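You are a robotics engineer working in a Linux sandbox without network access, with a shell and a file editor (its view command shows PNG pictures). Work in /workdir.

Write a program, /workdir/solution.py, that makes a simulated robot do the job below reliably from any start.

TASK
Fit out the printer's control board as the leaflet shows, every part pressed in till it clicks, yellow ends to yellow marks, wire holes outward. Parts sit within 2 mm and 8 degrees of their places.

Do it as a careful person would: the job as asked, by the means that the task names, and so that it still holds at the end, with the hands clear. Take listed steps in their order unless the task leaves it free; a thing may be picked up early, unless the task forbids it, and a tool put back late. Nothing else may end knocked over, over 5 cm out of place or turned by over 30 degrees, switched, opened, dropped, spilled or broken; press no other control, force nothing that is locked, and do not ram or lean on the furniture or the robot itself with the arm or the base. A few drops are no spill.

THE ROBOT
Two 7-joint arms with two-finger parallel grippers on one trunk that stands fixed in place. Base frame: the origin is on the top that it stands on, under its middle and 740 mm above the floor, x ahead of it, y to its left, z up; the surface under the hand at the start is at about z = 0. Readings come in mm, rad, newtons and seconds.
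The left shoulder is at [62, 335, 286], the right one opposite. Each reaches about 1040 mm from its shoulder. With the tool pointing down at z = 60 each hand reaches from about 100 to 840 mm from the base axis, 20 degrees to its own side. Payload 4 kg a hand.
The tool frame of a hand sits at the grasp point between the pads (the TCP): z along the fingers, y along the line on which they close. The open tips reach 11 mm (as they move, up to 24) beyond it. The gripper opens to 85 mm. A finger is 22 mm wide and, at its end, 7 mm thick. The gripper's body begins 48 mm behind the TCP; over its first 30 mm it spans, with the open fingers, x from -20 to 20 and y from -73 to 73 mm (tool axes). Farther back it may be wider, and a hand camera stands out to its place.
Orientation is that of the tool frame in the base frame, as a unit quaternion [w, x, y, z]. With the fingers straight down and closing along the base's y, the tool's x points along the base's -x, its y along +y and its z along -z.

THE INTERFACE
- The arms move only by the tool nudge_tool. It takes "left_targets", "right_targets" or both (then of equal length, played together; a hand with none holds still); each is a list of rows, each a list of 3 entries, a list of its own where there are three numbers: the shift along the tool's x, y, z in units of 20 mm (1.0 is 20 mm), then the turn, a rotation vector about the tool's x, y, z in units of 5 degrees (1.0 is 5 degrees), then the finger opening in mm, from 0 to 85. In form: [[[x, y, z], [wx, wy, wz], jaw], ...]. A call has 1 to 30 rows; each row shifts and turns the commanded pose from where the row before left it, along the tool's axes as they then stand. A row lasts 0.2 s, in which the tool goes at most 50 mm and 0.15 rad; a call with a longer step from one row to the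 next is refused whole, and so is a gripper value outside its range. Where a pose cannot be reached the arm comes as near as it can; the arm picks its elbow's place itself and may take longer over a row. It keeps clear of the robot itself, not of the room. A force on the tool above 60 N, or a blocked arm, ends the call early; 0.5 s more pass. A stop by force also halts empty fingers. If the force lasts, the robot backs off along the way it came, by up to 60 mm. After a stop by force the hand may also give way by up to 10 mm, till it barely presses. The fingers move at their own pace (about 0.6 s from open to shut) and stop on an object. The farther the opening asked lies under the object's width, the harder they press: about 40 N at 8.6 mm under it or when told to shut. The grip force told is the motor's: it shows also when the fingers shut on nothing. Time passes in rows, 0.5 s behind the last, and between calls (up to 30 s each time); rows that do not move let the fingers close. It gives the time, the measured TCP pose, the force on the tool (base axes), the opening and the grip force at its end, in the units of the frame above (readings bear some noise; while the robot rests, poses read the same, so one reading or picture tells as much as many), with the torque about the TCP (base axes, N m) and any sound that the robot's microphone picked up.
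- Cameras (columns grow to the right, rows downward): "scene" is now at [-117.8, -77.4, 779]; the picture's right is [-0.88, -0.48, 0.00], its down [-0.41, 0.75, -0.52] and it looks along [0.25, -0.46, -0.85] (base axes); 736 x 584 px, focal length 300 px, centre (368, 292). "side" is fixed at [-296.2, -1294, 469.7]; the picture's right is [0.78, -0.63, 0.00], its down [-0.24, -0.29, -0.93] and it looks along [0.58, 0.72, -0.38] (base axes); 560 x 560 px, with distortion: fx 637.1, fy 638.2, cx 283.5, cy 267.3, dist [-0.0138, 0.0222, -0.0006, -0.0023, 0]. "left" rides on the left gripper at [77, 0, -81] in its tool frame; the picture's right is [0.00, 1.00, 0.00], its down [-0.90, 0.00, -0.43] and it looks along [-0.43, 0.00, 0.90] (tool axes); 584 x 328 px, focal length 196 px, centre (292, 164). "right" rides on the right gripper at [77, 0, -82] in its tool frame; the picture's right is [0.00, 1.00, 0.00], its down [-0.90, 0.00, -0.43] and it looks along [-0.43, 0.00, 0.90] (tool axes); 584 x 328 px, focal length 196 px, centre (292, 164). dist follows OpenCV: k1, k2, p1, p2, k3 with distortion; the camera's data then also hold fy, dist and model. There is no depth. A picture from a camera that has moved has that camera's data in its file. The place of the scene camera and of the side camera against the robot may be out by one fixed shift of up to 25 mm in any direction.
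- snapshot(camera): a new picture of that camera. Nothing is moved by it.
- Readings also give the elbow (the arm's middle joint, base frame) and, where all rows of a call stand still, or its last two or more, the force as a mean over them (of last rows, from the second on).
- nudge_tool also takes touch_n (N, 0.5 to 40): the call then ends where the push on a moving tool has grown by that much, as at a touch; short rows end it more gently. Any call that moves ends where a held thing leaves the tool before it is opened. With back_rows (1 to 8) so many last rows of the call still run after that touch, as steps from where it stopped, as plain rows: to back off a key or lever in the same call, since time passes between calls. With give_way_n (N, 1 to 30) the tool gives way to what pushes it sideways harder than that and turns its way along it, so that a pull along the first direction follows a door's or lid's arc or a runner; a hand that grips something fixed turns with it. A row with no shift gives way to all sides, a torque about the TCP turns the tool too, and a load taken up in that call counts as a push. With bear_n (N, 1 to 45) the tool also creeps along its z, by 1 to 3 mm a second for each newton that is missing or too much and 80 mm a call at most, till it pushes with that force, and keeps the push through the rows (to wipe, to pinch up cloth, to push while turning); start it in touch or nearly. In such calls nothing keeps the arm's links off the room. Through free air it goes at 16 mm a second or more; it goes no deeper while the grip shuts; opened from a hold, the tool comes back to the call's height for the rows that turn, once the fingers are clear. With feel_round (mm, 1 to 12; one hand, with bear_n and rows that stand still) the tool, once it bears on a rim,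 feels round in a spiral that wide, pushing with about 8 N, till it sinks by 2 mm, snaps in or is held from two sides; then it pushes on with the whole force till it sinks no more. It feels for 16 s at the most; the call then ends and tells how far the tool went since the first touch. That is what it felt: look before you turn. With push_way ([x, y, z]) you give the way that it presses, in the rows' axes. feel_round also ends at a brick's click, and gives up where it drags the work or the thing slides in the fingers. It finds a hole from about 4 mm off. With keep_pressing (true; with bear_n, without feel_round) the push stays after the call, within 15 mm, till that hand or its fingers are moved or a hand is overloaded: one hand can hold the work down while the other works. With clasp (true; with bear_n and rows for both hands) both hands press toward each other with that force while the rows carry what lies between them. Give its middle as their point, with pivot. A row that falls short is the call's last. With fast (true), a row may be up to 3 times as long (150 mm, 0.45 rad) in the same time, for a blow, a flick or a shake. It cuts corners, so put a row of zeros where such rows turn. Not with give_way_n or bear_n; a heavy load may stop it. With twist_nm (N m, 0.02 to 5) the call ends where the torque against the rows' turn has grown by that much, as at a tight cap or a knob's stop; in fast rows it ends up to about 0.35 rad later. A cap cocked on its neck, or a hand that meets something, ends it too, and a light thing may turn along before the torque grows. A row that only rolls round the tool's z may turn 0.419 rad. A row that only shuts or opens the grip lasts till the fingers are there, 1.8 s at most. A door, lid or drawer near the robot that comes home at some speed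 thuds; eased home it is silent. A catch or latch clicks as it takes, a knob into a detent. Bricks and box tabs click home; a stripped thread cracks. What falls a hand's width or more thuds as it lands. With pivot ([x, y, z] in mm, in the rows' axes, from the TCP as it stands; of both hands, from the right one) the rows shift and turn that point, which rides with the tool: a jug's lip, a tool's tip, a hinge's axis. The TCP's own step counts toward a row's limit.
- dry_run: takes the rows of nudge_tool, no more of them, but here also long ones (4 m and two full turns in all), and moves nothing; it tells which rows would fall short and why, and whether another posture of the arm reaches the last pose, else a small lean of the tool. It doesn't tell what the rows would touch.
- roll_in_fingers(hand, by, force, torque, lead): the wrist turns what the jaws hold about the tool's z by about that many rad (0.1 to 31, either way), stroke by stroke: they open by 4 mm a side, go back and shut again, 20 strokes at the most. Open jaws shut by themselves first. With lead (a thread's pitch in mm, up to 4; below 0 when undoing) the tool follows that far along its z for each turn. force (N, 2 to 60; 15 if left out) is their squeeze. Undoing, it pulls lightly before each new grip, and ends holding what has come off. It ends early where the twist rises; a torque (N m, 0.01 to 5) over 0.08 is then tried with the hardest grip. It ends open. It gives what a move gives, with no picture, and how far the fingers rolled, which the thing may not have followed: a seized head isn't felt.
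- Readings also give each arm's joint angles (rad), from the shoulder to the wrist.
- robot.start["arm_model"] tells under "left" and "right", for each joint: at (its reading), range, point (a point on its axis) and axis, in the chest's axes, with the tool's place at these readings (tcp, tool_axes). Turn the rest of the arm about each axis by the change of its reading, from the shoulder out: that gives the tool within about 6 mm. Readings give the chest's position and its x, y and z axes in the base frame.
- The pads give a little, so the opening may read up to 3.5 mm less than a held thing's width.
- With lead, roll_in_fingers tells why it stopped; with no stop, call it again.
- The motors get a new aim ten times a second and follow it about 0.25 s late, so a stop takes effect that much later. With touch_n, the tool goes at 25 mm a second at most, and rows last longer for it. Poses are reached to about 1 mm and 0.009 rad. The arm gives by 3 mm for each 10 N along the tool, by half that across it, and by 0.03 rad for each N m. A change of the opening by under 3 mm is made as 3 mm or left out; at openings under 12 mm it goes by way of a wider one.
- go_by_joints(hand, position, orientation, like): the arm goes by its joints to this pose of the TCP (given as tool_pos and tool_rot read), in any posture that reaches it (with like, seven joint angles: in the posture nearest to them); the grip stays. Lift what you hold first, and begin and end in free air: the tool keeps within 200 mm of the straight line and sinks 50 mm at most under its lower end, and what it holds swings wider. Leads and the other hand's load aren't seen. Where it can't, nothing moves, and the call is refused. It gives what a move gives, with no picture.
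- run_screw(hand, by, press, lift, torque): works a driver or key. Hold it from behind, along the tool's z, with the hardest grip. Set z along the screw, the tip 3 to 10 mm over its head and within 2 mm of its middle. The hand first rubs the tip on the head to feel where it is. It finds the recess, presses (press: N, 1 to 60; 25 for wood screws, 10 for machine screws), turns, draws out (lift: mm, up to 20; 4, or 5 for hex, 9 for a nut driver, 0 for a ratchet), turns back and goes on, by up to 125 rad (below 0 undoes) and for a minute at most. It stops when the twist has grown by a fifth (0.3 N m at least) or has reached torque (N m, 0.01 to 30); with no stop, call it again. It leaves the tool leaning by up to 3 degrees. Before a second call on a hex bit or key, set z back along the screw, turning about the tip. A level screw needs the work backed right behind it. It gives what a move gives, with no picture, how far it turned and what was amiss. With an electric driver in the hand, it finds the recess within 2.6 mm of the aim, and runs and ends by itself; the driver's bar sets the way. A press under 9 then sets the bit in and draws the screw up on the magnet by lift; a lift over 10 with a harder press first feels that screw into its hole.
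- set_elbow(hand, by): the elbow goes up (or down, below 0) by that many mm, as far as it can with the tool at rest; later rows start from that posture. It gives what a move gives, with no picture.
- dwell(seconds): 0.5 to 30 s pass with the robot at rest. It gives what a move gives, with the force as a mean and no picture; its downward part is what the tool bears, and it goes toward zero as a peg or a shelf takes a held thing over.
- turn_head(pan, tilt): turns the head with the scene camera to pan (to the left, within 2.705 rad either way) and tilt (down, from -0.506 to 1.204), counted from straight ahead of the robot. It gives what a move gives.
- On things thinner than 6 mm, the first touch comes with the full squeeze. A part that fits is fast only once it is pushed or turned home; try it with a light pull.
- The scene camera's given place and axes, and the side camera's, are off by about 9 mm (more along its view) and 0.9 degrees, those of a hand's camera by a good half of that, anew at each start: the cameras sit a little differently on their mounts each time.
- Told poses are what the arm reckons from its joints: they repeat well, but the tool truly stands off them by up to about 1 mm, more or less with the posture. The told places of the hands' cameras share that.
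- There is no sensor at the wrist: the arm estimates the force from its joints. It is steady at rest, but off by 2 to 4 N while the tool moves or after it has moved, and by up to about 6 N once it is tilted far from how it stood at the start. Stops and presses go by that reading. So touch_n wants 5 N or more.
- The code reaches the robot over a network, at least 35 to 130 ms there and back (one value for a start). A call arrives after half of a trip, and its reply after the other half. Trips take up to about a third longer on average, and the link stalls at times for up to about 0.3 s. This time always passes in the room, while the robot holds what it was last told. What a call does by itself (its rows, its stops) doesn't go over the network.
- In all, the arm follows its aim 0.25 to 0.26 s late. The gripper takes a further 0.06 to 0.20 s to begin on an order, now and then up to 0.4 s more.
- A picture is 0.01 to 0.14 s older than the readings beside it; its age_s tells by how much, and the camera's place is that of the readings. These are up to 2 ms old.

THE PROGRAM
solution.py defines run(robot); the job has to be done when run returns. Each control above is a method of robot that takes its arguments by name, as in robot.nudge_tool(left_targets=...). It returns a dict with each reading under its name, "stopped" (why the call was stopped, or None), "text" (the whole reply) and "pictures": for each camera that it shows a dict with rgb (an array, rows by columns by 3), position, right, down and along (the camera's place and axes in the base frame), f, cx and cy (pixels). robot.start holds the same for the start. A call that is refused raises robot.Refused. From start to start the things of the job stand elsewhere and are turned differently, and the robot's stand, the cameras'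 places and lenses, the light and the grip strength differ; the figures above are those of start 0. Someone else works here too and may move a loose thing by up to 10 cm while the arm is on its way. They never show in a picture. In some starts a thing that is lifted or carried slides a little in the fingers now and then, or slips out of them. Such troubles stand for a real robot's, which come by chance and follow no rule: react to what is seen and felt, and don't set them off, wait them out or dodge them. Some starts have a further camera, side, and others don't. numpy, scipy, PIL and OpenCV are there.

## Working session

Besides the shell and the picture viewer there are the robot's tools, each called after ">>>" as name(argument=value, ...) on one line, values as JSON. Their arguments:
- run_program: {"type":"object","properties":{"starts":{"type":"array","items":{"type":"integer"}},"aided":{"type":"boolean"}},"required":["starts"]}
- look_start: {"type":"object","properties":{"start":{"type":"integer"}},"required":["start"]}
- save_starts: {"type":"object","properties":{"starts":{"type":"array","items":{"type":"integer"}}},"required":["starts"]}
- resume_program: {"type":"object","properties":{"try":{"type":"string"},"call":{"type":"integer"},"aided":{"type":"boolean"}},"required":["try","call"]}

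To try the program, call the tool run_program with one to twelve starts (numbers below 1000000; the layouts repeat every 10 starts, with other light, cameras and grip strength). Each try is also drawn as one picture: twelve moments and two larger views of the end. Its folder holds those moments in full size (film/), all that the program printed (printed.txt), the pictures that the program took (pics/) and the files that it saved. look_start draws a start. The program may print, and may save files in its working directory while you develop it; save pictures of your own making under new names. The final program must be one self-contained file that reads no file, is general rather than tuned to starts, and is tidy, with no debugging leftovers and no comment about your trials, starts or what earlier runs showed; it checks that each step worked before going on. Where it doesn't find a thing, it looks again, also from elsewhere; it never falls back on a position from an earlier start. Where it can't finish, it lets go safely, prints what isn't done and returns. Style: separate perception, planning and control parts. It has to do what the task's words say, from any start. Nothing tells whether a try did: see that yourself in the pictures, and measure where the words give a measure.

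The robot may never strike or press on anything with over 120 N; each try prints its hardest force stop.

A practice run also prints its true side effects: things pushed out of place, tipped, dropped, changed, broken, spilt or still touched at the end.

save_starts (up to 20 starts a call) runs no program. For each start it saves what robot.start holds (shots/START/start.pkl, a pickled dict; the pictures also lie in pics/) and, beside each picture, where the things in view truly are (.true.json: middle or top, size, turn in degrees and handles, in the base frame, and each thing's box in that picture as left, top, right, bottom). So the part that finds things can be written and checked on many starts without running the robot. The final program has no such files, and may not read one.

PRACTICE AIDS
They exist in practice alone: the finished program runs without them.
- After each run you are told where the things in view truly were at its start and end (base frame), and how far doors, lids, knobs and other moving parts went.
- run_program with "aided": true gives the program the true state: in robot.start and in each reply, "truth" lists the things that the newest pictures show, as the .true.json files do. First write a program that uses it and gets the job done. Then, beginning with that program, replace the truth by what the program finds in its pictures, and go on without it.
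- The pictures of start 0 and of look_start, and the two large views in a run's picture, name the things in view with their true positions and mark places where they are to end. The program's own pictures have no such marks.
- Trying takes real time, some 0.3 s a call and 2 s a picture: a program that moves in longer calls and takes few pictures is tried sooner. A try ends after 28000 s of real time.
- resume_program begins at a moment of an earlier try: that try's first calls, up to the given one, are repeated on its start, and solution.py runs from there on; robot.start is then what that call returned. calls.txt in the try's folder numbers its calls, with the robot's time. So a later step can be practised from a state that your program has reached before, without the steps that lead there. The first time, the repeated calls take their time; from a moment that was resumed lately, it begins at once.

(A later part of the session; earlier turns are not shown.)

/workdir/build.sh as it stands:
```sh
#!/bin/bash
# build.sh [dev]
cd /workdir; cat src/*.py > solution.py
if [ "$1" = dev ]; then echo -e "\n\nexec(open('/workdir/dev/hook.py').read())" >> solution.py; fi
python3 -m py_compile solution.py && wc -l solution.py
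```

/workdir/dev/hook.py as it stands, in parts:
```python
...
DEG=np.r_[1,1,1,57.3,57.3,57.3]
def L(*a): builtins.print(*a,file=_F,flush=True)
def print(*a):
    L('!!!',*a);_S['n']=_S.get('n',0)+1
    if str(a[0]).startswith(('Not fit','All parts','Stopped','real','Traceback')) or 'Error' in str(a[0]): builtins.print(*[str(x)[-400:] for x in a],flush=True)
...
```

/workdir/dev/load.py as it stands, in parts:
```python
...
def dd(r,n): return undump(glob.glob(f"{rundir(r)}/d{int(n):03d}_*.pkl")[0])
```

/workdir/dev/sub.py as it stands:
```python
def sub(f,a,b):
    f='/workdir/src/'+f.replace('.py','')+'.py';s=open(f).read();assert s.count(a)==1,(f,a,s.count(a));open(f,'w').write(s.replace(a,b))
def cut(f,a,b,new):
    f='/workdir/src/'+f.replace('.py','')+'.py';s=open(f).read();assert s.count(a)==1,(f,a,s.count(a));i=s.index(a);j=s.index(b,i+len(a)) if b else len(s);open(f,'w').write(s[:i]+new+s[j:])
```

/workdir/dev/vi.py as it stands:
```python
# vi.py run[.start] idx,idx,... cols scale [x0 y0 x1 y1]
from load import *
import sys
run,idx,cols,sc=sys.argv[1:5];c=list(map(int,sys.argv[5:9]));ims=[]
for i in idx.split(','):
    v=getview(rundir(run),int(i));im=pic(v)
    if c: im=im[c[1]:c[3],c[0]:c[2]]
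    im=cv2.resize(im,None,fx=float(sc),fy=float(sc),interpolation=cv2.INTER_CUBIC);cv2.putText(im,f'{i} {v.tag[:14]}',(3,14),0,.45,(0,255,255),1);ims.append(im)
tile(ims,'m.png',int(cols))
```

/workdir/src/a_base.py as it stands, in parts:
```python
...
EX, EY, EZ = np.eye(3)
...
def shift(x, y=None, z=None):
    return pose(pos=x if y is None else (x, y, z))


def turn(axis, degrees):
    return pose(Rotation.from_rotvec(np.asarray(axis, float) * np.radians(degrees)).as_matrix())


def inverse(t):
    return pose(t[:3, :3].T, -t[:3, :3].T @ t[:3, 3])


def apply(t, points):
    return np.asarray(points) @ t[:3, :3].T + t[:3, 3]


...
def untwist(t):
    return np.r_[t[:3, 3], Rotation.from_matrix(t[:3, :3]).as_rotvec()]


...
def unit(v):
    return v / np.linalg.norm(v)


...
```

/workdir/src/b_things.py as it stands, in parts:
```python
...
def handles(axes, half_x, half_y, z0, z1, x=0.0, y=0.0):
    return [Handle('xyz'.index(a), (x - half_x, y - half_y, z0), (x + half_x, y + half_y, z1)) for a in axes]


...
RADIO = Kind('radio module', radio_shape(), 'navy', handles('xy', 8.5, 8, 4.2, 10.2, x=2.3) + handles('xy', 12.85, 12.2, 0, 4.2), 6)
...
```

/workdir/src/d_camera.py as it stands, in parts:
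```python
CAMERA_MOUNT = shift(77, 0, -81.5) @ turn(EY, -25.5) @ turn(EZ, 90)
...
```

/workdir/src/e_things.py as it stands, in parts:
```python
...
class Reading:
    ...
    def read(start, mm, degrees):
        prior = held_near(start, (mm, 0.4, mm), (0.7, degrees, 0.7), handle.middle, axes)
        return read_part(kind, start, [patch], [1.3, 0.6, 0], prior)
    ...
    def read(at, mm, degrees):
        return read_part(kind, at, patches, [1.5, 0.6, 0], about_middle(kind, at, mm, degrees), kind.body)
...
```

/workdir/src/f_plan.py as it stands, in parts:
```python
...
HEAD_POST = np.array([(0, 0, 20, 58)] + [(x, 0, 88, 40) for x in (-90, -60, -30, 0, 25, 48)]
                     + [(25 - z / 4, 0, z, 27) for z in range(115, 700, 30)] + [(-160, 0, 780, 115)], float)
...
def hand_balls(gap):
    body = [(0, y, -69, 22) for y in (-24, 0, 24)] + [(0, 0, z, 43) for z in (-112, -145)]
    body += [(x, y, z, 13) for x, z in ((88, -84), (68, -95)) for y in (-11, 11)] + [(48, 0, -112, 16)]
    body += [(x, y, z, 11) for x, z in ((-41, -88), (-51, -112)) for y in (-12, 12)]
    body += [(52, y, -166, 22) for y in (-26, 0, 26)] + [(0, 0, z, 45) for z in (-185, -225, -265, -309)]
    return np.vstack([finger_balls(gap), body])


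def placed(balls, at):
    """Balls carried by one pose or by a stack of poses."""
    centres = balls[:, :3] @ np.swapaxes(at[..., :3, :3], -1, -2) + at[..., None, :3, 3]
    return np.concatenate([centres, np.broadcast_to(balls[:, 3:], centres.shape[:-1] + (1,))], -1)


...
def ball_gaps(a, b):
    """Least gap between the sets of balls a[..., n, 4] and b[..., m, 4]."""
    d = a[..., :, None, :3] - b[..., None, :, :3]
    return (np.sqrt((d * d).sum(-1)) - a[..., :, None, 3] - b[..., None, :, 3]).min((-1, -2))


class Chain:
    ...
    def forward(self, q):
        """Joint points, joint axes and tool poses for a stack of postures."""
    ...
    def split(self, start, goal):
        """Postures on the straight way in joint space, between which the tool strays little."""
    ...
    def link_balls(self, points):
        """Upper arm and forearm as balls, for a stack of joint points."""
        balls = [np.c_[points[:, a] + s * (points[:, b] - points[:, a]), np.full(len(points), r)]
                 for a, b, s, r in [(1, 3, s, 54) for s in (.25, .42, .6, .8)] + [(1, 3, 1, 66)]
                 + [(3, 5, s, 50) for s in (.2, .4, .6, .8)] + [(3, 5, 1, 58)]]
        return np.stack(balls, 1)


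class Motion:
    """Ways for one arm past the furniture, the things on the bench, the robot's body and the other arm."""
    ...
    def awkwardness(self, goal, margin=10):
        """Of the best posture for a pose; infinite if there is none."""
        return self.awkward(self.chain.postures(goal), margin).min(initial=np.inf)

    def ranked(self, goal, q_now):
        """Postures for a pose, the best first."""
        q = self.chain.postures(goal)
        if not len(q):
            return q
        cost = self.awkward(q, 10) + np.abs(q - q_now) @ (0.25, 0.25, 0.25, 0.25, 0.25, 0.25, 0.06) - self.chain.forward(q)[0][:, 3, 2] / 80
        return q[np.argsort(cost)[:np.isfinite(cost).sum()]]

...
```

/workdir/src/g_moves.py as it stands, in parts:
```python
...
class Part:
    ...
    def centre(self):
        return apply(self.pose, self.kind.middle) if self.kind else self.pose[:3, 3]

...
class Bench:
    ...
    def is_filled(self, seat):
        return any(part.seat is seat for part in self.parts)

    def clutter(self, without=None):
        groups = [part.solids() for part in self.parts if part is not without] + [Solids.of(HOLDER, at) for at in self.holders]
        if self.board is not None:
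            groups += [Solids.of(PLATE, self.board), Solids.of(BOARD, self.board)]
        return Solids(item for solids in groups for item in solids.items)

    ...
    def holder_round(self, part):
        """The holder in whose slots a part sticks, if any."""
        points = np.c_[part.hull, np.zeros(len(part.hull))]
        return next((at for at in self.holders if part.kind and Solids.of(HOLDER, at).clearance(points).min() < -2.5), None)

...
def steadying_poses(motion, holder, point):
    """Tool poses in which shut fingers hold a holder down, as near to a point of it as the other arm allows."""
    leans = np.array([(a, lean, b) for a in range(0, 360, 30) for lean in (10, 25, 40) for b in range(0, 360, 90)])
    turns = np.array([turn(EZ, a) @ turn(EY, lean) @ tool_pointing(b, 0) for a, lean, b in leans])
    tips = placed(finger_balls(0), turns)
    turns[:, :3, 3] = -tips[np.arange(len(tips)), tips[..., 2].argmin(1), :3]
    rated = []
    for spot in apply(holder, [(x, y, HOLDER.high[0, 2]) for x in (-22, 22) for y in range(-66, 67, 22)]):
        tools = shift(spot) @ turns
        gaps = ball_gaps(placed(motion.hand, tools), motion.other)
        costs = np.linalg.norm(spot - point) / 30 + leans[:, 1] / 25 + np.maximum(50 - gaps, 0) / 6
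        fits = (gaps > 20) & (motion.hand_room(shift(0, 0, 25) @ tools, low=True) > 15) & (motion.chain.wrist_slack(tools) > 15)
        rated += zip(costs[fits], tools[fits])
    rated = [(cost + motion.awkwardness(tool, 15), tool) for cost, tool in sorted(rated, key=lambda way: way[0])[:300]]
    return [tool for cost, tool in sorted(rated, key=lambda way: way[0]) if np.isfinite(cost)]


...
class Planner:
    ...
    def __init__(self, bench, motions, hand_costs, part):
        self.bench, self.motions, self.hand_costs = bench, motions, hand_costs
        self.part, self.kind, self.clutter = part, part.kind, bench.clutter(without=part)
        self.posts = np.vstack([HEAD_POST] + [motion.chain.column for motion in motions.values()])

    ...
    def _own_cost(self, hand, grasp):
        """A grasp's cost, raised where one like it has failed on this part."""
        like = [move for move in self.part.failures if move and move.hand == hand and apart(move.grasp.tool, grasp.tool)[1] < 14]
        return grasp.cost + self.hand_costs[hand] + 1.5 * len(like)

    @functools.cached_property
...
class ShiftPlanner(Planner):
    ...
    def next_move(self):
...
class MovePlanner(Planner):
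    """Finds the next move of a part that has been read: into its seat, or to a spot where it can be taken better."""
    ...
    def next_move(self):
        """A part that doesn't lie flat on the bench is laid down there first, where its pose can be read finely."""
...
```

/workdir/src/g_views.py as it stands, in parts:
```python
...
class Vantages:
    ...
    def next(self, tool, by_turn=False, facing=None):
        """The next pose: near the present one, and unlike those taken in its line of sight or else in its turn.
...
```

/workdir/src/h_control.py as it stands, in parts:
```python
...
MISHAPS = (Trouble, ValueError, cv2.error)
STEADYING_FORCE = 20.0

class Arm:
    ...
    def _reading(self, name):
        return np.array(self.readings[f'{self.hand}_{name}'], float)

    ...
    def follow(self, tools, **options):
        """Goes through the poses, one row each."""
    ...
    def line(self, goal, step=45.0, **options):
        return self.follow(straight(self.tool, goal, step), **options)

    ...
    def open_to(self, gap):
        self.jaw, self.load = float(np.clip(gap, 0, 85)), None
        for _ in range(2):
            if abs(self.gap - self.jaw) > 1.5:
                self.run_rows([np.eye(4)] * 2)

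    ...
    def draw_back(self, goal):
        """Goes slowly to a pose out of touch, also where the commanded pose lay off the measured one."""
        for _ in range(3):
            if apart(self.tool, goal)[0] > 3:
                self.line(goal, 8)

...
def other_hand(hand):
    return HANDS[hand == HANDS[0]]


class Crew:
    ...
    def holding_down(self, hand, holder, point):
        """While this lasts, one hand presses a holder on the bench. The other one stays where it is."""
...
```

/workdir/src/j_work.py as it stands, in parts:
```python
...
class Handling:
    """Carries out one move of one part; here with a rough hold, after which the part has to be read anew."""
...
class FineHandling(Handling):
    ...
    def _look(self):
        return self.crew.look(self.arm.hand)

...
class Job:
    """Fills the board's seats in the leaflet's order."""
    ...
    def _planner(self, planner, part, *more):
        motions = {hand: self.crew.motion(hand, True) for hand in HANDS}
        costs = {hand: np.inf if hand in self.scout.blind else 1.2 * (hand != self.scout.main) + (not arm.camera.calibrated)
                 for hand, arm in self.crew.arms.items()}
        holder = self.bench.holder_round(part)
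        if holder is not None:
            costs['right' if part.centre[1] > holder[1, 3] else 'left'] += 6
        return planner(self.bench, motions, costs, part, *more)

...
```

View /workdir/pics/m.png

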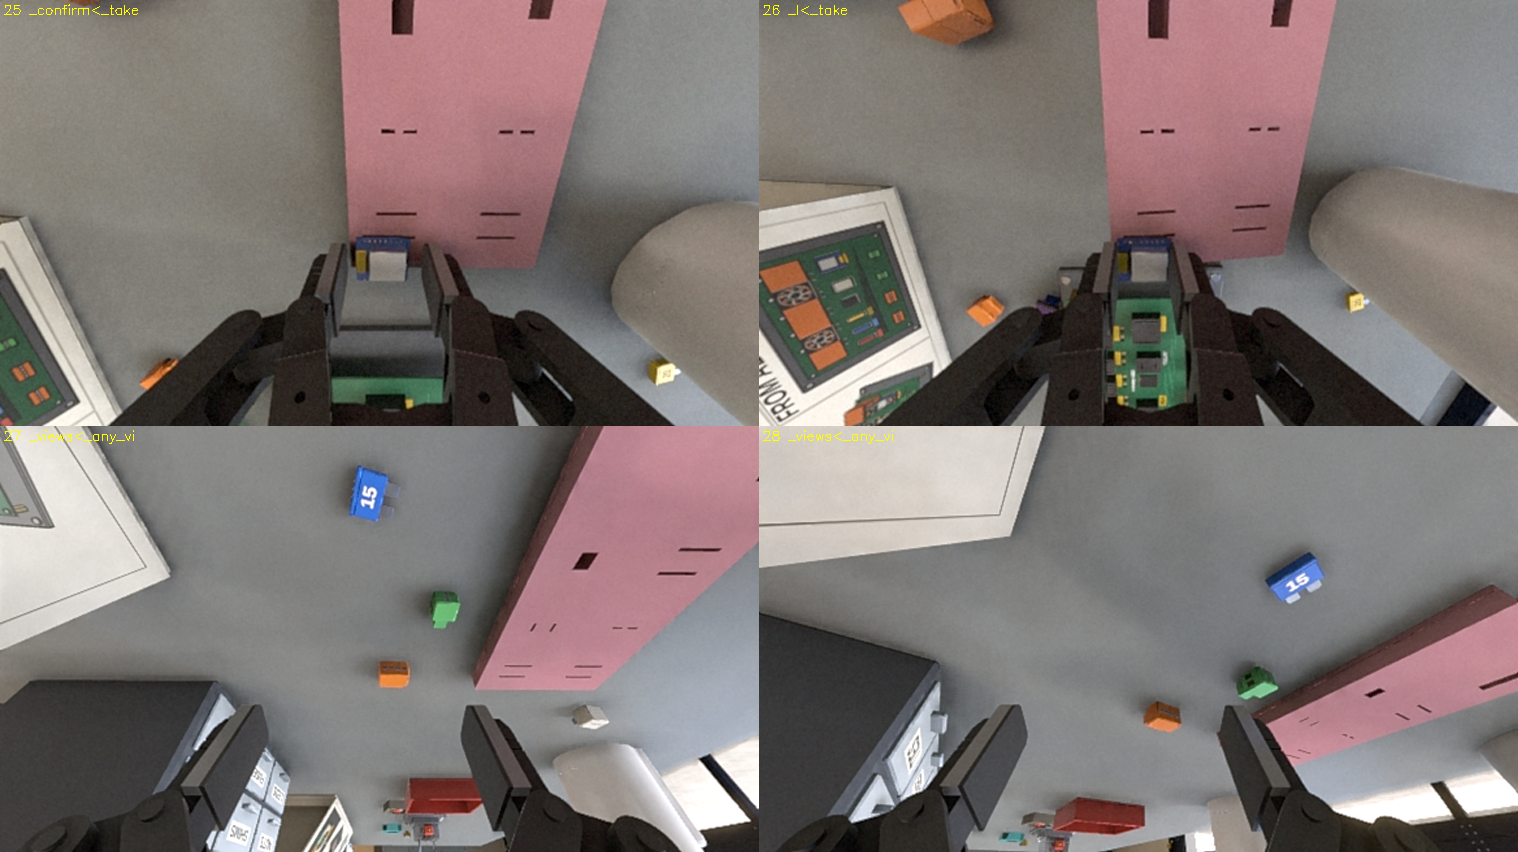

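```bash
cd /workdir; sed -n 84,166p src/b_things.py; cat src/g_grasp.py
```

```text
class Handle:
    """A block of a part that the fingers can close on, along one of the part's axes."""
    axis: int
    low: tuple
    high: tuple

    def __post_init__(self):
        self.middle = (np.array(self.low) + self.high) / 2
        self.width = self.high[self.axis] - self.low[self.axis]


def handles(axes, half_x, half_y, z0, z1, x=0.0, y=0.0):
    return [Handle('xyz'.index(a), (x - half_x, y - half_y, z0), (x + half_x, y + half_y, z1)) for a in axes]


@dataclass(eq=False)
class Kind:
    """A sort of part. Its frame is that of its seat on the board; `travel` is how far it goes into it."""
    name: str
    shape: Shape
    colour: str
    handles: list
    travel: float
    reversible: bool = False

    def __post_init__(self):
        shape = self.shape
        self.body = Shape([box for box in shape.boxes if box.z1 > 0])
        self.middle, self.pale = shape.outline.mean(0), self.colour == 'white'
        volumes = np.prod(shape.high - shape.low, axis=1)
        self.weight_at = volumes @ (shape.low + shape.high) / 2 / volumes.sum()
        points = np.vstack([corners if hull is None else hull for corners, hull, volume
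                            in zip(shape.corners, shape.hulls, volumes) if volume > 1.5])
        self.hull = points[ConvexHull(points).vertices]
        self.rests, self.steady_rests = [], []
        for down in np.unique(ConvexHull(self.hull).equations[:, :3].round(3), axis=0):
            rest = self.set_down(pose(Rotation.align_vectors([-EZ], [down])[0].as_matrix()))
            steadiness = self._tipping_angle(rest)
            if steadiness > 6 and all(rest[2, :3] @ other[2, :3] < 0.996 for other in self.rests):
                self.rests.append(rest)
                self.steady_rests += [rest] * (steadiness > 20)

    def _tipping_angle(self, rest):
        points, weight = apply(rest, self.hull), apply(rest, self.weight_at)
        foot = cv2.convexHull(points[points[:, 2] < 0.1, :2].astype(np.float32))
        return float(np.degrees(np.arctan2(cv2.pointPolygonTest(foot, weight[:2].tolist(), True), weight[2])))

    def set_down(self, at):
        """The pose moved so that the part's middle is over the origin and it touches z = 0."""
        at = pose(at[:3, :3])
        x, y, _ = apply(at, self.middle)
        return shift(-x, -y, -apply(at, self.hull)[:, 2].min()) @ at

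    def balls(self):
        """The part as a few balls, in its own frame."""
        half = self.shape.outline[-1] - self.middle
        count = int(np.ceil(half[1] / 16))
        ys = (2 * np.arange(count) + 1 - count) * half[1] / count
        return np.array([(*(self.middle + y * EY), np.linalg.norm(half / (1, count, 1))) for y in ys])


def driver_kind(name, colour):
    return Kind(name, driver_shape(colour), colour, handles('xy', 6.45, 5.5, 4.1, 16, x=2) + handles('xy', 10.1, 7.6, 0, 4.1), 6)


def fuse_kind(name, colour):
    return Kind(name, fuse_shape(colour), colour, handles('x', 9.4, 2.15, 0, 13) + handles('y', 9.25, 2.5, 0, 13), 6.5, True)


def terminal_kind(name, colour, poles):
    return Kind(name, terminal_shape(colour, poles), colour, handles('xy', 6.8, 2.54 * poles + 1.05, 0, 14), 8)


STEPPER = driver_kind('stepper driver', 'navy')
EXTRUDER = driver_kind('extruder driver', 'gold')
FUSE_20, FUSE_15, FUSE_10 = fuse_kind('20 A fuse', 'yellow'), fuse_kind('15 A fuse', 'blue'), fuse_kind('10 A fuse', 'red')
RELAY = Kind('relay', relay_shape(), 'white', handles('xy', 9.5, 7.8, 0, 16), 6, True)
RADIO = Kind('radio module', radio_shape(), 'navy', handles('xy', 8.5, 8, 4.2, 10.2, x=2.3) + handles('xy', 12.85, 12.2, 0, 4.2), 6)
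NARROW = terminal_kind('narrow terminal block', 'green', 2)
WIDE = terminal_kind('wide terminal block', 'orange', 4)
BRIDGE = Kind('fan bridge', bridge_shape(), 'orange',
              handles('x', 16, 14, 28.2, 31.1) + handles('y', 16, 6, 0, 28, y=82.2) + handles('y', 16, 6, 0, 28, y=-82.2), 9, True)
TERMINALS = (NARROW, WIDE)


# ======================================================================================
# Planning: grasps
# ======================================================================================

CELL = 0.4
ACROSS, ALONG = np.arange(-17, 17.01, CELL), np.arange(-8, 24, CELL)
BOX_EDGES = np.array([(a, b) for a in range(8) for b in range(a) if a ^ b in (1, 2, 4)])
APPROACHES = np.arange(0, 360, 4)
MOST_TILT = 70


def grip_frame(handle, approach):
    """Tool axes at the handle's middle, in the part's frame."""
    y = np.eye(3)[handle.axis]
    z = turn(y, approach)[:3, :3] @ (EX if handle.axis == 2 else -EZ)
    return pose(np.c_[np.cross(y, z), y, z], handle.middle)


def sections(corners, near, far):
    """Outlines (x, z) of what boxes have between y = near and y = far."""
    a, b = corners[:, BOX_EDGES[:, 0]], corners[:, BOX_EDGES[:, 1]]
    run = b[..., 1] - a[..., 1]
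    cuts = np.sort((np.array([near, far]) - a[..., 1:2]) / np.where(np.abs(run) < 1e-6, 1e-6, run)[..., None])
    inside = (cuts[..., 1] > 0) & (cuts[..., 0] < 1)
    points = (a[:, :, None] + np.clip(cuts, 0, 1)[..., None] * (b - a)[:, :, None])[..., ::2]
    return [cv2.convexHull(p[keep].reshape(-1, 2).astype(np.float32))[:, 0] for p, keep in zip(points, inside) if keep.any()]


class PadMap:
    """For one way of closing, maps over the pad's place: its middle line ACROSS and its tip ALONG the tool."""

    ORIGIN = np.array([ACROSS[0] - 16, ALONG[0] - 42])
    SIZE = (int((np.ptp(ALONG) + 47) / CELL), int((np.ptp(ACROSS) + 32) / CELL))
    PAD = (int(PAD_WIDTH / CELL), int(PAD_LENGTH / CELL))

    @classmethod
    def paint(cls, outlines, approach):
        image = np.zeros(cls.SIZE, np.uint8)
        rot = turn(EY, -approach)[:3:2, :3:2]
        for outline in outlines:
            points = (outline @ rot.T - cls.ORIGIN) / CELL * 8
            cv2.fillConvexPoly(image, np.rint(points).astype(np.int32), 1, cv2.LINE_8, 3)
        return image

    @classmethod
    def _cut(cls, image):
        left, top = np.rint((np.array([ACROSS[0], ALONG[0]]) - cls.ORIGIN) / CELL).astype(int)
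        return image[top:top + len(ALONG), left:left + len(ACROSS)]

    @classmethod
    def clearance(cls, outlines, approach):
        distance = cv2.distanceTransform(1 - cls.paint(outlines, approach), cv2.DIST_L2, 3) * CELL
        kernel = np.ones(cls.PAD[::-1], np.uint8)
        return np.minimum(cls._cut(cv2.erode(distance, kernel, anchor=(cls.PAD[0] // 2, cls.PAD[1] - 1))), 4.0)

    @classmethod
    def sums(cls, image):
        anchor = (cls.PAD[0] // 2, cls.PAD[1] - 1)
        return cls._cut(cv2.boxFilter(image.astype(np.float32), -1, cls.PAD, anchor=anchor, normalize=False)) * CELL ** 2


def finger_outlines(handle, corners, opening, first=0.4):
    """Outlines of the boxes (corners in the part's frame) that lie in the way of either finger."""
    corners = apply(inverse(grip_frame(handle, 0)), corners)
    near, far = handle.width / 2 + first, handle.width / 2 + opening + PAD_THICK + 0.8
    return sections(corners, near, far) + sections(corners, -far, -near)


@dataclass
class Grasp:
    """Where the tool is in the part's frame when the fingers hold it."""
    handle: Handle
    tool: np.ndarray
    cost: float
    margins: tuple = ()

    def flipped(self):
        return Grasp(self.handle, self.tool @ turn(EZ, 180), self.cost, self.margins)


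@functools.lru_cache(maxsize=None)
def hold_cost(kind, handle, approach):
    """How poorly the pads would hold, for each of their places."""
    frame = inverse(grip_frame(handle, 0))
    face = sections(apply(frame, np.where(CORNER_BITS, handle.high, handle.low))[None], -1, 1)
    image = PadMap.paint(face, approach)
    area = PadMap.sums(image)
    own = PadMap.clearance(finger_outlines(handle, kind.shape.corners, 3), approach)
    cost = 60 / (area + 1) + 0.02 * np.abs(ACROSS) + margin_cost(own + 0.3)
    return np.where(area > 9, cost, np.inf).astype(np.float16)


def margin_cost(margin):
    return np.where(margin > 0.5, 1.5 * np.maximum(2.2 - margin, 0) ** 2 - 0.05 * margin + 0.2, np.inf)


def tilt_of(tool):
    return np.degrees(np.arccos(np.clip(-tool[..., 2, 2], -1, 1)))


def grasps(kind, ends, seating=False):
    """The grasps that suit a part at all of the ends, best first. An end is (pose, solids, opening)."""
    found = []
    for handle in kind.handles:
        lever = np.linalg.norm((handle.middle - kind.weight_at)[:2])
        if seating and lever > 20:
            continue
        tilts = np.array([[tilt_of(at @ grip_frame(handle, a)) for a in APPROACHES] for at, _, _ in ends])
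        usable = np.flatnonzero(tilts.max(0) <= MOST_TILT)
        if not len(usable):
            continue
        outlines = [finger_outlines(handle, apply(inverse(at), solids.near(apply(at, handle.middle), 60).corners()), opening, -0.5)
                    for at, solids, opening in ends]
        for i in usable:
            margins = [PadMap.clearance(o, APPROACHES[i]) for o in outlines]
            cost = hold_cost(kind, handle, APPROACHES[i]) + sum(margin_cost(m) for m in margins)
            row, column = np.unravel_index(cost.argmin(), cost.shape)
            if np.isfinite(cost[row, column]):
                tool = grip_frame(handle, APPROACHES[i]) @ shift(ACROSS[column], 0, ALONG[row] - tip_reach(handle.width))
                found.append(Grasp(handle, tool, cost[row, column] + lever / 80 + ((tilts[:, i] / 60) ** 2).sum(),
                                   tuple(m[row, column] for m in margins)))
    return sorted(found, key=lambda grasp: grasp.cost)
```

```bash
cd /workdir; cat > /tmp/e.py <<'E'
exec(open('/workdir/dev/sub.py').read())
sub('g_moves','''        return grasp.cost + self.hand_costs[hand] + 1.5 * len(like)
''','''        return grasp.cost + self.hand_costs[hand] + 1.5 * len(like) + (0 if self.holder is None else self._pull_cost(hand, grasp))

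    def _pull_cost(self, hand, grasp):
        """To pull a part out of a holder takes a deep grip, and a hand that leaves the other one room on the holder."""
        inward = unit((self.holder[:3, 3] - self.part.centre) * (1, 1, 0))
        bulk = apply(self.part.pose @ grasp.tool, [(0, 0, -150), CAMERA_MOUNT[:3, 3]]) - self.part.centre
        thin = grasp.handle.high[2] - grasp.handle.low[2] < 5
        return (bulk @ inward).max() / 15 + 8 * thin + 6 * (inward @ self.motions[hand].chain.shoulder > 0) + 4
''')
sub('g_moves','''        self.posts = np.vstack([HEAD_POST] + [motion''','''        self.holder = bench.holder_round(part)
        self.posts = np.vstack([HEAD_POST] + [motion''')
sub('j_work','''        holder = self.bench.holder_round(part)
        if holder is not None:
            costs['right' if part.centre[1] > holder[1, 3] else 'left'] += 6
''','')
sub('h_control','STEADYING_FORCE = 20.0','STEADYING_FORCE = 38.0')
sub('g_moves','for lean in (10, 25, 40) for b','for lean in (15, 35, 55) for b')
sub('g_moves',"np.linalg.norm(spot - point) / 30 + leans[:, 1] / 25","np.linalg.norm(spot - point) / 15 + leans[:, 1] / 25")
E
python3 /tmp/e.py; cp dev/extra_base.py dev/extra.py; cat >> dev/extra.py <<'E'

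# ---- experiment: radio out of the holder
def _ns(s): return next((x for x in s.spent if x.label=='RADIO' and not s.bench.is_filled(x) and s.spent[x]<1),None)
Job._next_seat=_ns
class Done(Exception): pass
def _po(s,holder):
    a=s.arm;t0=a.tool
    with s.crew.holding_down(other_hand(a.hand), holder, s.part.centre):
        s._look()
        for z in range(3,40,3):
            a.follow([shift(0,0,z)@t0]*3);b=s.crew.arms[other_hand(a.hand)];L('      helper',b.tool[:3,3],b.force)
            if z%9==0: s._look()
    s._look();a.line(t0,3,touch_n=10);a.open_to(38);a.draw_back(shift(0,0,50)@t0);raise Done()
Handling._pull_out=_po
E
./build.sh dev
cat > /tmp/a.py <<'E'
from load import *
bench,motions,hc,part,seat,m=dd('23.9',6)
for k in motions.values(): pass
m=MovePlanner(bench,motions,hc,part,seat).next_move();print(m.hand,RADIO.handles.index(m.grasp.handle),m.seat,m.cost)
ml,mr=motions['left'],motions['right']
tool=m.start@m.grasp.tool;print(tool)
q=ml.ranked(tool,np.zeros(7))[0]
hand=hand_balls(26)
balls=np.vstack([ml.chain.column,ml.chain.link_balls(ml.chain.forward(q)[0])[0],placed(hand[hand[:,3]>7],tool),HEAD_POST])
M=Motion(mr.chain,bench.furniture,bench.clutter(),balls,0)
t=time.time();P=steadying_poses(M,bench.holder_round(part),part.centre);print(time.time()-t,len(P))
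for p in P[:20:4]: print(p[:3,3],p[:3,2],p[:3,0],M.awkwardness(p),ball_gaps(placed(M.hand,p),M.other))
E
dev/py /tmp/a.py
```

```text
3391 solution.py
left 0 Seat(step=5, label='RADIO', kind=Kind(name='radio module', shape=<load.Shape object at 0x7f87243f7710>, colour='navy', handles=[Handle(axis=0, low=(-6.2, -8.0, 4.2), high=(10.8, 8.0, 10.2)), Handle(axis=1, low=(-6.2, -8.0, 4.2), high=(10.8, 8.0, 10.2)), Handle(axis=0, low=(-12.85, -12.2, 0), high=(12.85, 12.2, 4.2)), Handle(axis=1, low=(-12.85, -12.2, 0), high=(12.85, 12.2, 4.2))], travel=6, reversible=False), place=(-4.1, -70, 8.5)) 12.86603055478557
[[   0.02    1.     -0.    240.58]
 [   0.98   -0.02   -0.21 -344.74]
 [  -0.21   -0.     -0.98   46.89]
 [   0.      0.      0.      1.  ]]
1.7204601764678955 281
[ 233.64 -405.87   32.22] [ 0.    0.82 -0.57] [ 1. -0. -0.] 0.0 43.84126030657924
[ 178.64 -405.71   32.22] [ 0.    0.82 -0.57] [-1.  0.  0.] 0.0 51.661236576327596
[ 232.76 -425.58   35.55] [ 0.    0.82 -0.57] [0.   0.57 0.82] 0.33616790771484373 49.6712569765929
[ 229.81 -442.2    36.56] [ 0.    0.57 -0.82] [ 1. -0. -0.] 0.0 51.34479645909521
[ 235.04 -447.65   36.56] [-0.5   0.29 -0.82] [-0.5  -0.87  0.  ] 0.0 52.24859055841796
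```

>>> run_program(starts=[9,19], aided=true)

```text
start 9: the program ran to its end; ended at 502 s after 186 calls; force stops 0; side effects: none; picture: runs/024_start9/film.png
truly, at the start (base frame, mm): stepper driver middle [336.0, -83.0, 7.0], turned -161.0 degrees; stepper driver middle [62.0, -26.0, 7.0], turned -135.0 degrees; stepper driver middle [395.0, -118.0, 11.0], turned 44.0 degrees; stepper driver middle [329.0, -255.0, 11.0], turned -117.0 degrees; extruder driver middle [151.0, -114.0, 7.0], turned 76.0 degrees; blade fuse middle [251.0, -604.0, 3.0], turned -84.0 degrees; blade fuse middle [347.0, 13.0, 3.0], turned 165.0 degrees; blade fuse middle [44.0, -252.0, 3.0], turned -162.0 degrees; wide terminal block middle [334.0, 141.0, 7.0], turned -4.0 degrees; wide terminal block middle [385.0, -252.0, 7.0], turned 122.0 degrees; narrow terminal block middle [306.0, 75.0, 6.0], turned 87.0 degrees; narrow terminal block middle [358.0, -185.0, 6.0], turned 154.0 degrees; plug-in relay middle [141.0, 207.0, 8.0], turned 74.0 degrees; radio module middle [243.0, -350.0, 16.0], turned 89.0 degrees; fan bridge middle [371.0, -547.0, 16.0], turned -72.0 degrees; leaflet middle [541.0, -163.0, 133.0], turned -94.0 degrees
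truly, at the end (base frame, mm): stepper driver middle [336.0, -83.0, 7.0], turned -161.0 degrees; stepper driver middle [62.0, -26.0, 7.0], turned -135.0 degrees; stepper driver middle [395.0, -118.0, 11.0], turned 44.0 degrees; stepper driver middle [329.0, -255.0, 11.0], turned -117.0 degrees; extruder driver middle [151.0, -114.0, 7.0], turned 76.0 degrees; blade fuse middle [251.0, -604.0, 3.0], turned -84.0 degrees; blade fuse middle [347.0, 13.0, 3.0], turned 165.0 degrees; blade fuse middle [44.0, -252.0, 3.0], turned -162.0 degrees; wide terminal block middle [334.0, 141.0, 7.0], turned -4.0 degrees; wide terminal block middle [385.0, -252.0, 7.0], turned 122.0 degrees; narrow terminal block middle [306.0, 75.0, 6.0], turned 87.0 degrees; narrow terminal block middle [358.0, -185.0, 6.0], turned 154.0 degrees; plug-in relay middle [141.0, 207.0, 8.0], turned 74.0 degrees; radio module middle [239.0, -350.0, 17.0], turned 90.0 degrees; fan bridge middle [371.0, -547.0, 16.0], turned -72.0 degrees; new fan middle [205.0, 600.0, 8.0], turned -82.0 degrees
Not fitted: E (extruder driver), Z2 (stepper driver), Z1 (stepper driver), Y (stepper driver), X (stepper driver), 20A (20 A fuse), 15A (15 A fuse), 10A (10 A fuse), RELAY (relay), RADIO (radio module), FAN (narrow terminal block), HOT END (narrow terminal block), BED (wide terminal block), POWER (wide terminal block), FANS (fan bridge)
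~~~~~~~~~~~~~~~~~~~~~~^^
  File "solution.py", line 3048, in carry_out
    self._take()
    ~~~~~~~~~~^^
  File "solution.py", line 3172, in _take
    self._lift(placed(self.kind.balls(), self.held))
    ~~~~~~~~~~^^^^^^^^^^^^^^^^^^^^^^^^^^^^^^^^^^^^^^
  File "solution.py", line 3084, in _lift
    self._pull_out(holder)
    ~~~~~~~~~~~~~~^^^^^^^^
  File "<string>", line 39, in _po
<run_path>.Done

real 1 troubles 287s cpu 88s sim 502s views 43 calls 186 mem 303

start 19: the program ran to its end; ended at 410 s after 171 calls; force stops 0; side effects: none; picture: runs/024_start19/film.png
truly, at the start (base frame, mm): stepper driver middle [336.0, -83.0, 7.0], turned -161.0 degrees; stepper driver middle [62.0, -26.0, 7.0], turned -135.0 degrees; stepper driver middle [395.0, -118.0, 11.0], turned 44.0 degrees; stepper driver middle [329.0, -255.0, 11.0], turned -117.0 degrees; extruder driver middle [151.0, -114.0, 7.0], turned 76.0 degrees; blade fuse middle [251.0, -604.0, 3.0], turned -84.0 degrees; blade fuse middle [347.0, 13.0, 3.0], turned 165.0 degrees; blade fuse middle [44.0, -252.0, 3.0], turned -162.0 degrees; wide terminal block middle [334.0, 141.0, 7.0], turned -4.0 degrees; wide terminal block middle [385.0, -252.0, 7.0], turned 122.0 degrees; narrow terminal block middle [306.0, 75.0, 6.0], turned 87.0 degrees; narrow terminal block middle [358.0, -185.0, 6.0], turned 154.0 degrees; plug-in relay middle [141.0, 207.0, 8.0], turned 74.0 degrees; radio module middle [243.0, -350.0, 16.0], turned 89.0 degrees; fan bridge middle [371.0, -547.0, 16.0], turned -72.0 degrees; leaflet middle [541.0, -163.0, 133.0], turned -94.0 degrees
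truly, at the end (base frame, mm): stepper driver middle [336.0, -83.0, 7.0], turned -161.0 degrees; stepper driver middle [62.0, -26.0, 7.0], turned -135.0 degrees; stepper driver middle [395.0, -118.0, 11.0], turned 44.0 degrees; stepper driver middle [329.0, -255.0, 11.0], turned -117.0 degrees; extruder driver middle [151.0, -114.0, 7.0], turned 76.0 degrees; blade fuse middle [251.0, -604.0, 3.0], turned -84.0 degrees; blade fuse middle [347.0, 13.0, 3.0], turned 165.0 degrees; blade fuse middle [44.0, -252.0, 3.0], turned -162.0 degrees; wide terminal block middle [334.0, 141.0, 7.0], turned -4.0 degrees; wide terminal block middle [385.0, -252.0, 7.0], turned 122.0 degrees; narrow terminal block middle [306.0, 75.0, 6.0], turned 87.0 degrees; narrow terminal block middle [358.0, -185.0, 6.0], turned 154.0 degrees; plug-in relay middle [141.0, 207.0, 8.0], turned 74.0 degrees; radio module middle [239.0, -350.0, 17.0], turned 90.0 degrees; fan bridge middle [371.0, -547.0, 16.0], turned -72.0 degrees; new fan middle [205.0, 600.0, 8.0], turned -82.0 degrees
Not fitted: E (extruder driver), Z2 (stepper driver), Z1 (stepper driver), Y (stepper driver), X (stepper driver), 20A (20 A fuse), 15A (15 A fuse), 10A (10 A fuse), RELAY (relay), RADIO (radio module), FAN (narrow terminal block), HOT END (narrow terminal block), BED (wide terminal block), POWER (wide terminal block), FANS (fan bridge)
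~~~~~~~~~~~~~~~~~~~~~~^^
  File "solution.py", line 3048, in carry_out
    self._take()
    ~~~~~~~~~~^^
  File "solution.py", line 3172, in _take
    self._lift(placed(self.kind.balls(), self.held))
    ~~~~~~~~~~^^^^^^^^^^^^^^^^^^^^^^^^^^^^^^^^^^^^^^
  File "solution.py", line 3084, in _lift
    self._pull_out(holder)
    ~~~~~~~~~~~~~~^^^^^^^^
  File "<string>", line 39, in _po
<run_path>.Done

real 1 troubles 265s cpu 95s sim 410s views 44 calls 171 mem 301
```

```bash
cd /workdir; for s in 9 19; do n=$(grep -n "PRESS" runs/024_start$s/log.txt | head -1 | cut -d: -f1); echo == $s; W=120 dev/lg 24.$s $((n-5)) $((n+36)) | grep -v " go "; done; python3 dev/vi.py 24.9 38,39,40,41,42,43 3 2 150 60 430 280
```

```text
== 9
 #148 450 nu2 r [223.1 -405.6 56.5] F [-1.5 0.5 1.6] g 0.0 holding_down<__enter__
 #149 452 nu6 r [223.2 -405.5 33.3] F [-0.2 -0.7 -0.4] g 0.0 t10 holding_down<__enter__
 #150 453 nu4 r [223.3 -406.8 31.3] F [1.4 2.7 35.5] g 0.0 {'bear_n': 38.0} press<press
 PRESS [0.1 -1.3 -2.] 1.4deg None None
 view 38 _po<_lift
 #152 455 nu3 l [240.4 -345. 47.7] F [1.9 -0.7 -3.] g 16.9 _po<_lift
 helper [223.1 -406.7 31.4] [0.5 5.4 32.7]
 #153 456 nu3 l [240.4 -345.2 48.9] F [2.5 -5.6 -10.9] g 16.9 _po<_lift
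 helper [223. -406.6 31.4] [0.3 0.7 36.]
 #154 457 nu3 l [241. -344.8 63.9] F [3.2 -2.1 -1.3] g 7.5 STOP: the held thing left the tool; the commanded pose is now
 helper [222.8 -406.3 31.2] [1.2 5.4 35.]
 view 39 _po<_lift
 #156 459 nu3 l [240.3 -344.9 58.7] F [2.7 -1.1 -2.2] g 7.5 _po<_lift
 helper [222.7 -406.3 31.] [-0.5 0.6 41.4]
 #157 460 nu3 l [240.2 -344.6 62.2] F [1.9 -1.2 -1.8] g 7.5 _po<_lift
 helper [222.7 -406.3 31.] [-0.8 4.2 35.9]
 #158 461 nu3 l [240.8 -344.8 64.9] F [1.4 -1.2 -1.9] g 7.5 _po<_lift
 helper [222.7 -406.4 31.1] [-1.8 2.3 38.1]
 view 40 _po<_lift
 #160 463 nu3 l [240.7 -344.4 67.6] F [1.2 -1.6 -2.] g 7.5 _po<_lift
 helper [222.7 -406.4 31.] [-1.4 0.9 37.6]
 #161 464 nu3 l [240.5 -344.7 71.] F [0.7 -2.1 -2.3] g 7.5 _po<_lift
 helper [222.7 -406.5 31.1] [0.6 1.6 39.8]
 #162 465 nu3 l [240.6 -345.1 73.7] F [1.1 -2.5 -1.4] g 7.5 _po<_lift
 helper [222.7 -406.5 31.1] [1.3 0.3 41.3]
 view 41 _po<_lift
 #164 467 nu3 l [240.6 -344.7 76.7] F [1.8 -2.5 -1.5] g 7.5 _po<_lift
 helper [222.7 -406.5 31.1] [-0.4 1.2 40.3]
 #165 468 nu3 l [240.6 -345.1 79.9] F [2. -1.6 -1.5] g 7.5 _po<_lift
 helper [222.6 -406.6 31.] [-1. 4.3 37.]
 #166 469 nu3 l [240.3 -344.9 82.9] F [1.4 -1.3 -2.7] g 7.5 _po<_lift
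 helper [222.6 -406.6 31.] [-1.5 -5.9 46.8]
 view 42 _po<_lift
 #168 470 nu3 l [241.5 -345.3 85.8] F [1.7 -1.3 -2.1] g 7.5 _po<_lift
 helper [222.7 -406.5 31.1] [-1.9 0. 41.]
 #169 472 nu4 r [221.4 -408.3 42.] F [-0.8 0.2 0.6] g 0.0 draw_back<holding_down
 #170 473 nu2 r [222.1 -406.8 57.4] F [1. -0.5 -2.5] g 0.0 draw_back<holding_down
== 19
 #133 361 nu2 r [222. -406.9 57.3] F [2.4 -1.2 2.6] g 0.0 holding_down<__enter__
 #134 363 nu6 r [221.7 -407.3 34.] F [2.3 -2. 1.2] g 0.0 t10 holding_down<__enter__
 #135 364 nu4 r [221.8 -408.3 31.] F [2.3 4.4 34.4] g 0.0 {'bear_n': 38.0} press<press
 PRESS [0.1 -1. -3.] 1.8deg None None
 view 39 _po<_lift
 #137 366 nu3 l [239.9 -343.7 46.8] F [-0.1 -2.1 -6.3] g 16.8 _po<_lift
 helper [221.8 -408.2 31.] [1.9 3.7 34.9]
 #138 367 nu3 l [239.9 -343.9 47.8] F [0.7 -7.4 -15.] g 16.8 _po<_lift
 helper [221.8 -408.1 31.1] [1. -1.6 40.5]
 #139 368 nu3 l [239.2 -344.1 64.3] F [-0.6 -0.1 -1.8] g 7.2 STOP: the held thing left the tool; the commanded pose is n
 helper [221.8 -407.9 31.] [1.5 -0.9 39.]
 view 40 _po<_lift
 #141 369 nu3 l [240.1 -343.1 58.7] F [0.8 0. -1.4] g 7.2 _po<_lift
 helper [221.8 -407.9 31.1] [1.6 -1.3 38.7]
 #142 370 nu3 l [239.7 -344. 61.] F [0.5 -0.4 -1.7] g 7.2 _po<_lift
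 helper [221.8 -407.9 31.] [1.8 1.7 35.4]
 #143 372 nu3 l [239.2 -343.5 64.2] F [0.8 -0.9 -1.5] g 7.2 _po<_lift
 helper [221.8 -408. 31.] [0.7 -5.8 43.7]
 view 41 _po<_lift
 #145 373 nu3 l [240.2 -343.6 67.2] F [0.7 -1.2 -2.3] g 7.2 _po<_lift
 helper [221.8 -408. 31.] [2. 0.6 37.8]
 #146 374 nu3 l [239.9 -343.8 70.6] F [0. -0.6 -2.5] g 7.2 _po<_lift
 helper [221.8 -408. 30.9] [1.5 -0.7 38.5]
 #147 375 nu3 l [239.7 -343.7 73.3] F [0.2 -0.4 -1.9] g 7.2 _po<_lift
 helper [221.9 -408.1 31.] [2.4 4.3 33.8]
 view 42 _po<_lift
 #149 376 nu3 l [239.7 -343.4 76.3] F [0.3 0.2 -1.8] g 7.2 _po<_lift
 helper [221.9 -408.1 31.] [1.2 -0.9 39.4]
 #150 378 nu3 l [239.7 -343.3 78.5] F [-0.1 0.7 -2.] g 7.2 _po<_lift
 helper [221.9 -408.1 31.1] [2.3 -1.1 39.]
 #151 379 nu3 l [239. -344. 82.1] F [-0.4 0.2 -1.7] g 7.2 _po<_lift
 helper [221.9 -408.2 31.] [2.1 -1.5 39.3]
 view 43 _po<_lift
 #153 380 nu3 l [240.1 -344.1 85.3] F [-0.2 0.9 -2.2] g 7.2 _po<_lift
 helper [221.9 -408.2 31.] [2.3 -3.5 40.]
 #154 382 nu4 r [222.2 -409.5 42.7] F [2.9 -1.1 -1.3] g 0.0 draw_back<holding_down
 #155 382 nu2 r [222.2 -406.9 57.4] F [2.8 -1.3 -0.8] g 0.0 draw_back<holding_down
```

View /workdir/pics/m.png

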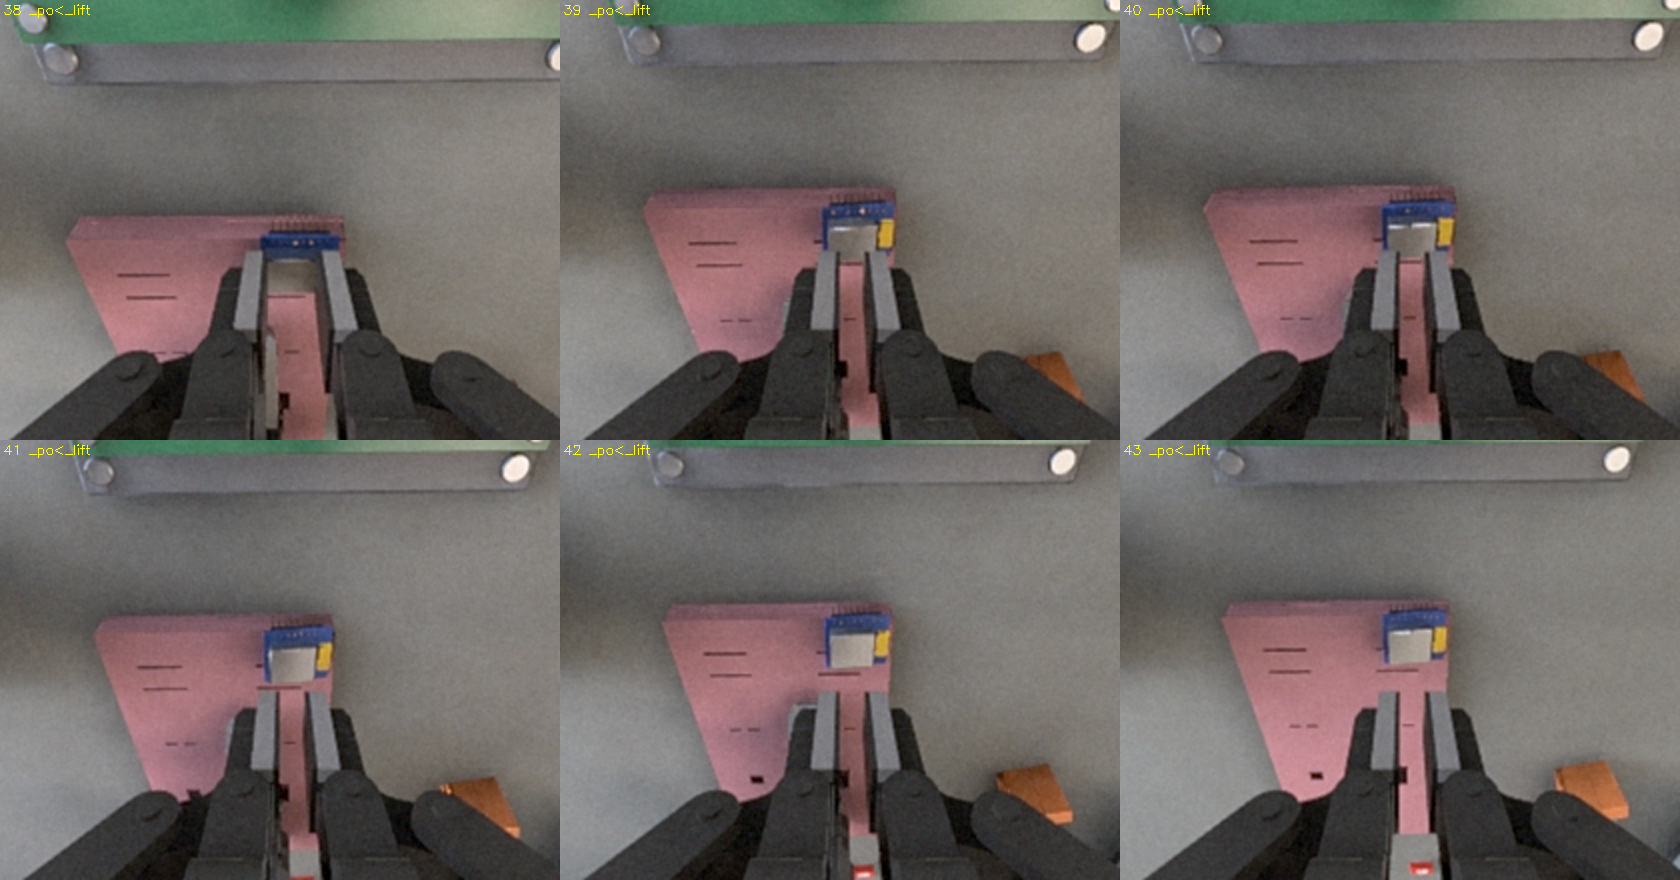

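```bash
cd /workdir; cp dev/extra_base.py dev/extra.py; cat >> dev/extra.py <<'E'

# ---- experiment: radio out of the holder
def _ns(s): return next((x for x in s.spent if x.label=='RADIO' and not s.bench.is_filled(x) and s.spent[x]<1),None)
Job._next_seat=_ns
class Done(Exception): pass
STEADYING_FORCE=45.0
def _po(s,holder):
    a=s.arm;t0=a.tool;k=int(os.getcwd().split('start')[-1]);b=s.crew.arms[other_hand(a.hand)]
    c=s.part.centre
    def step(T,look=False):
        a.follow([T]*3);L('      helper',b.tool[:3,3],b.force,'M',a._reading('moment'),untwist(inverse(t0)@a.tool)*DEG)
        if look: s._look()
    with s.crew.holding_down(other_hand(a.hand), holder, s.part.centre):
        s._look()
        if k==9:
            for i in range(1,11): step(shift(-2*i,0,3)@t0,i%3==0)
            t1=a.tool
            for z in (3,6,9,12,15): step(shift(0,0,z)@t1,z%6==0)
        elif k==19:
            for i in range(1,17): step(shift(c)@shift(0,0,3+i*.6)@turn(EY,(3+i*.5)*(-1)**i)@shift(-c)@t0,i%4==0)
        else:
            p=np.r_[c[0],c[1]-11,14]
            for i in range(1,13): step(shift(p)@shift(0,0,2)@turn(EX,4*i)@shift(-p)@t0,i%3==0) if i<6 else step(shift(p)@shift(0,0,2+(i-5))@turn(EX,20*(-1)**i*.7)@shift(-p)@t0,i%3==0)
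        a.open_to(38);a.draw_back(shift(0,0,25)@a.tool);s._look()
    raise Done()
Handling._pull_out=_po
E
./build.sh dev
```

```text
3391 solution.py
```

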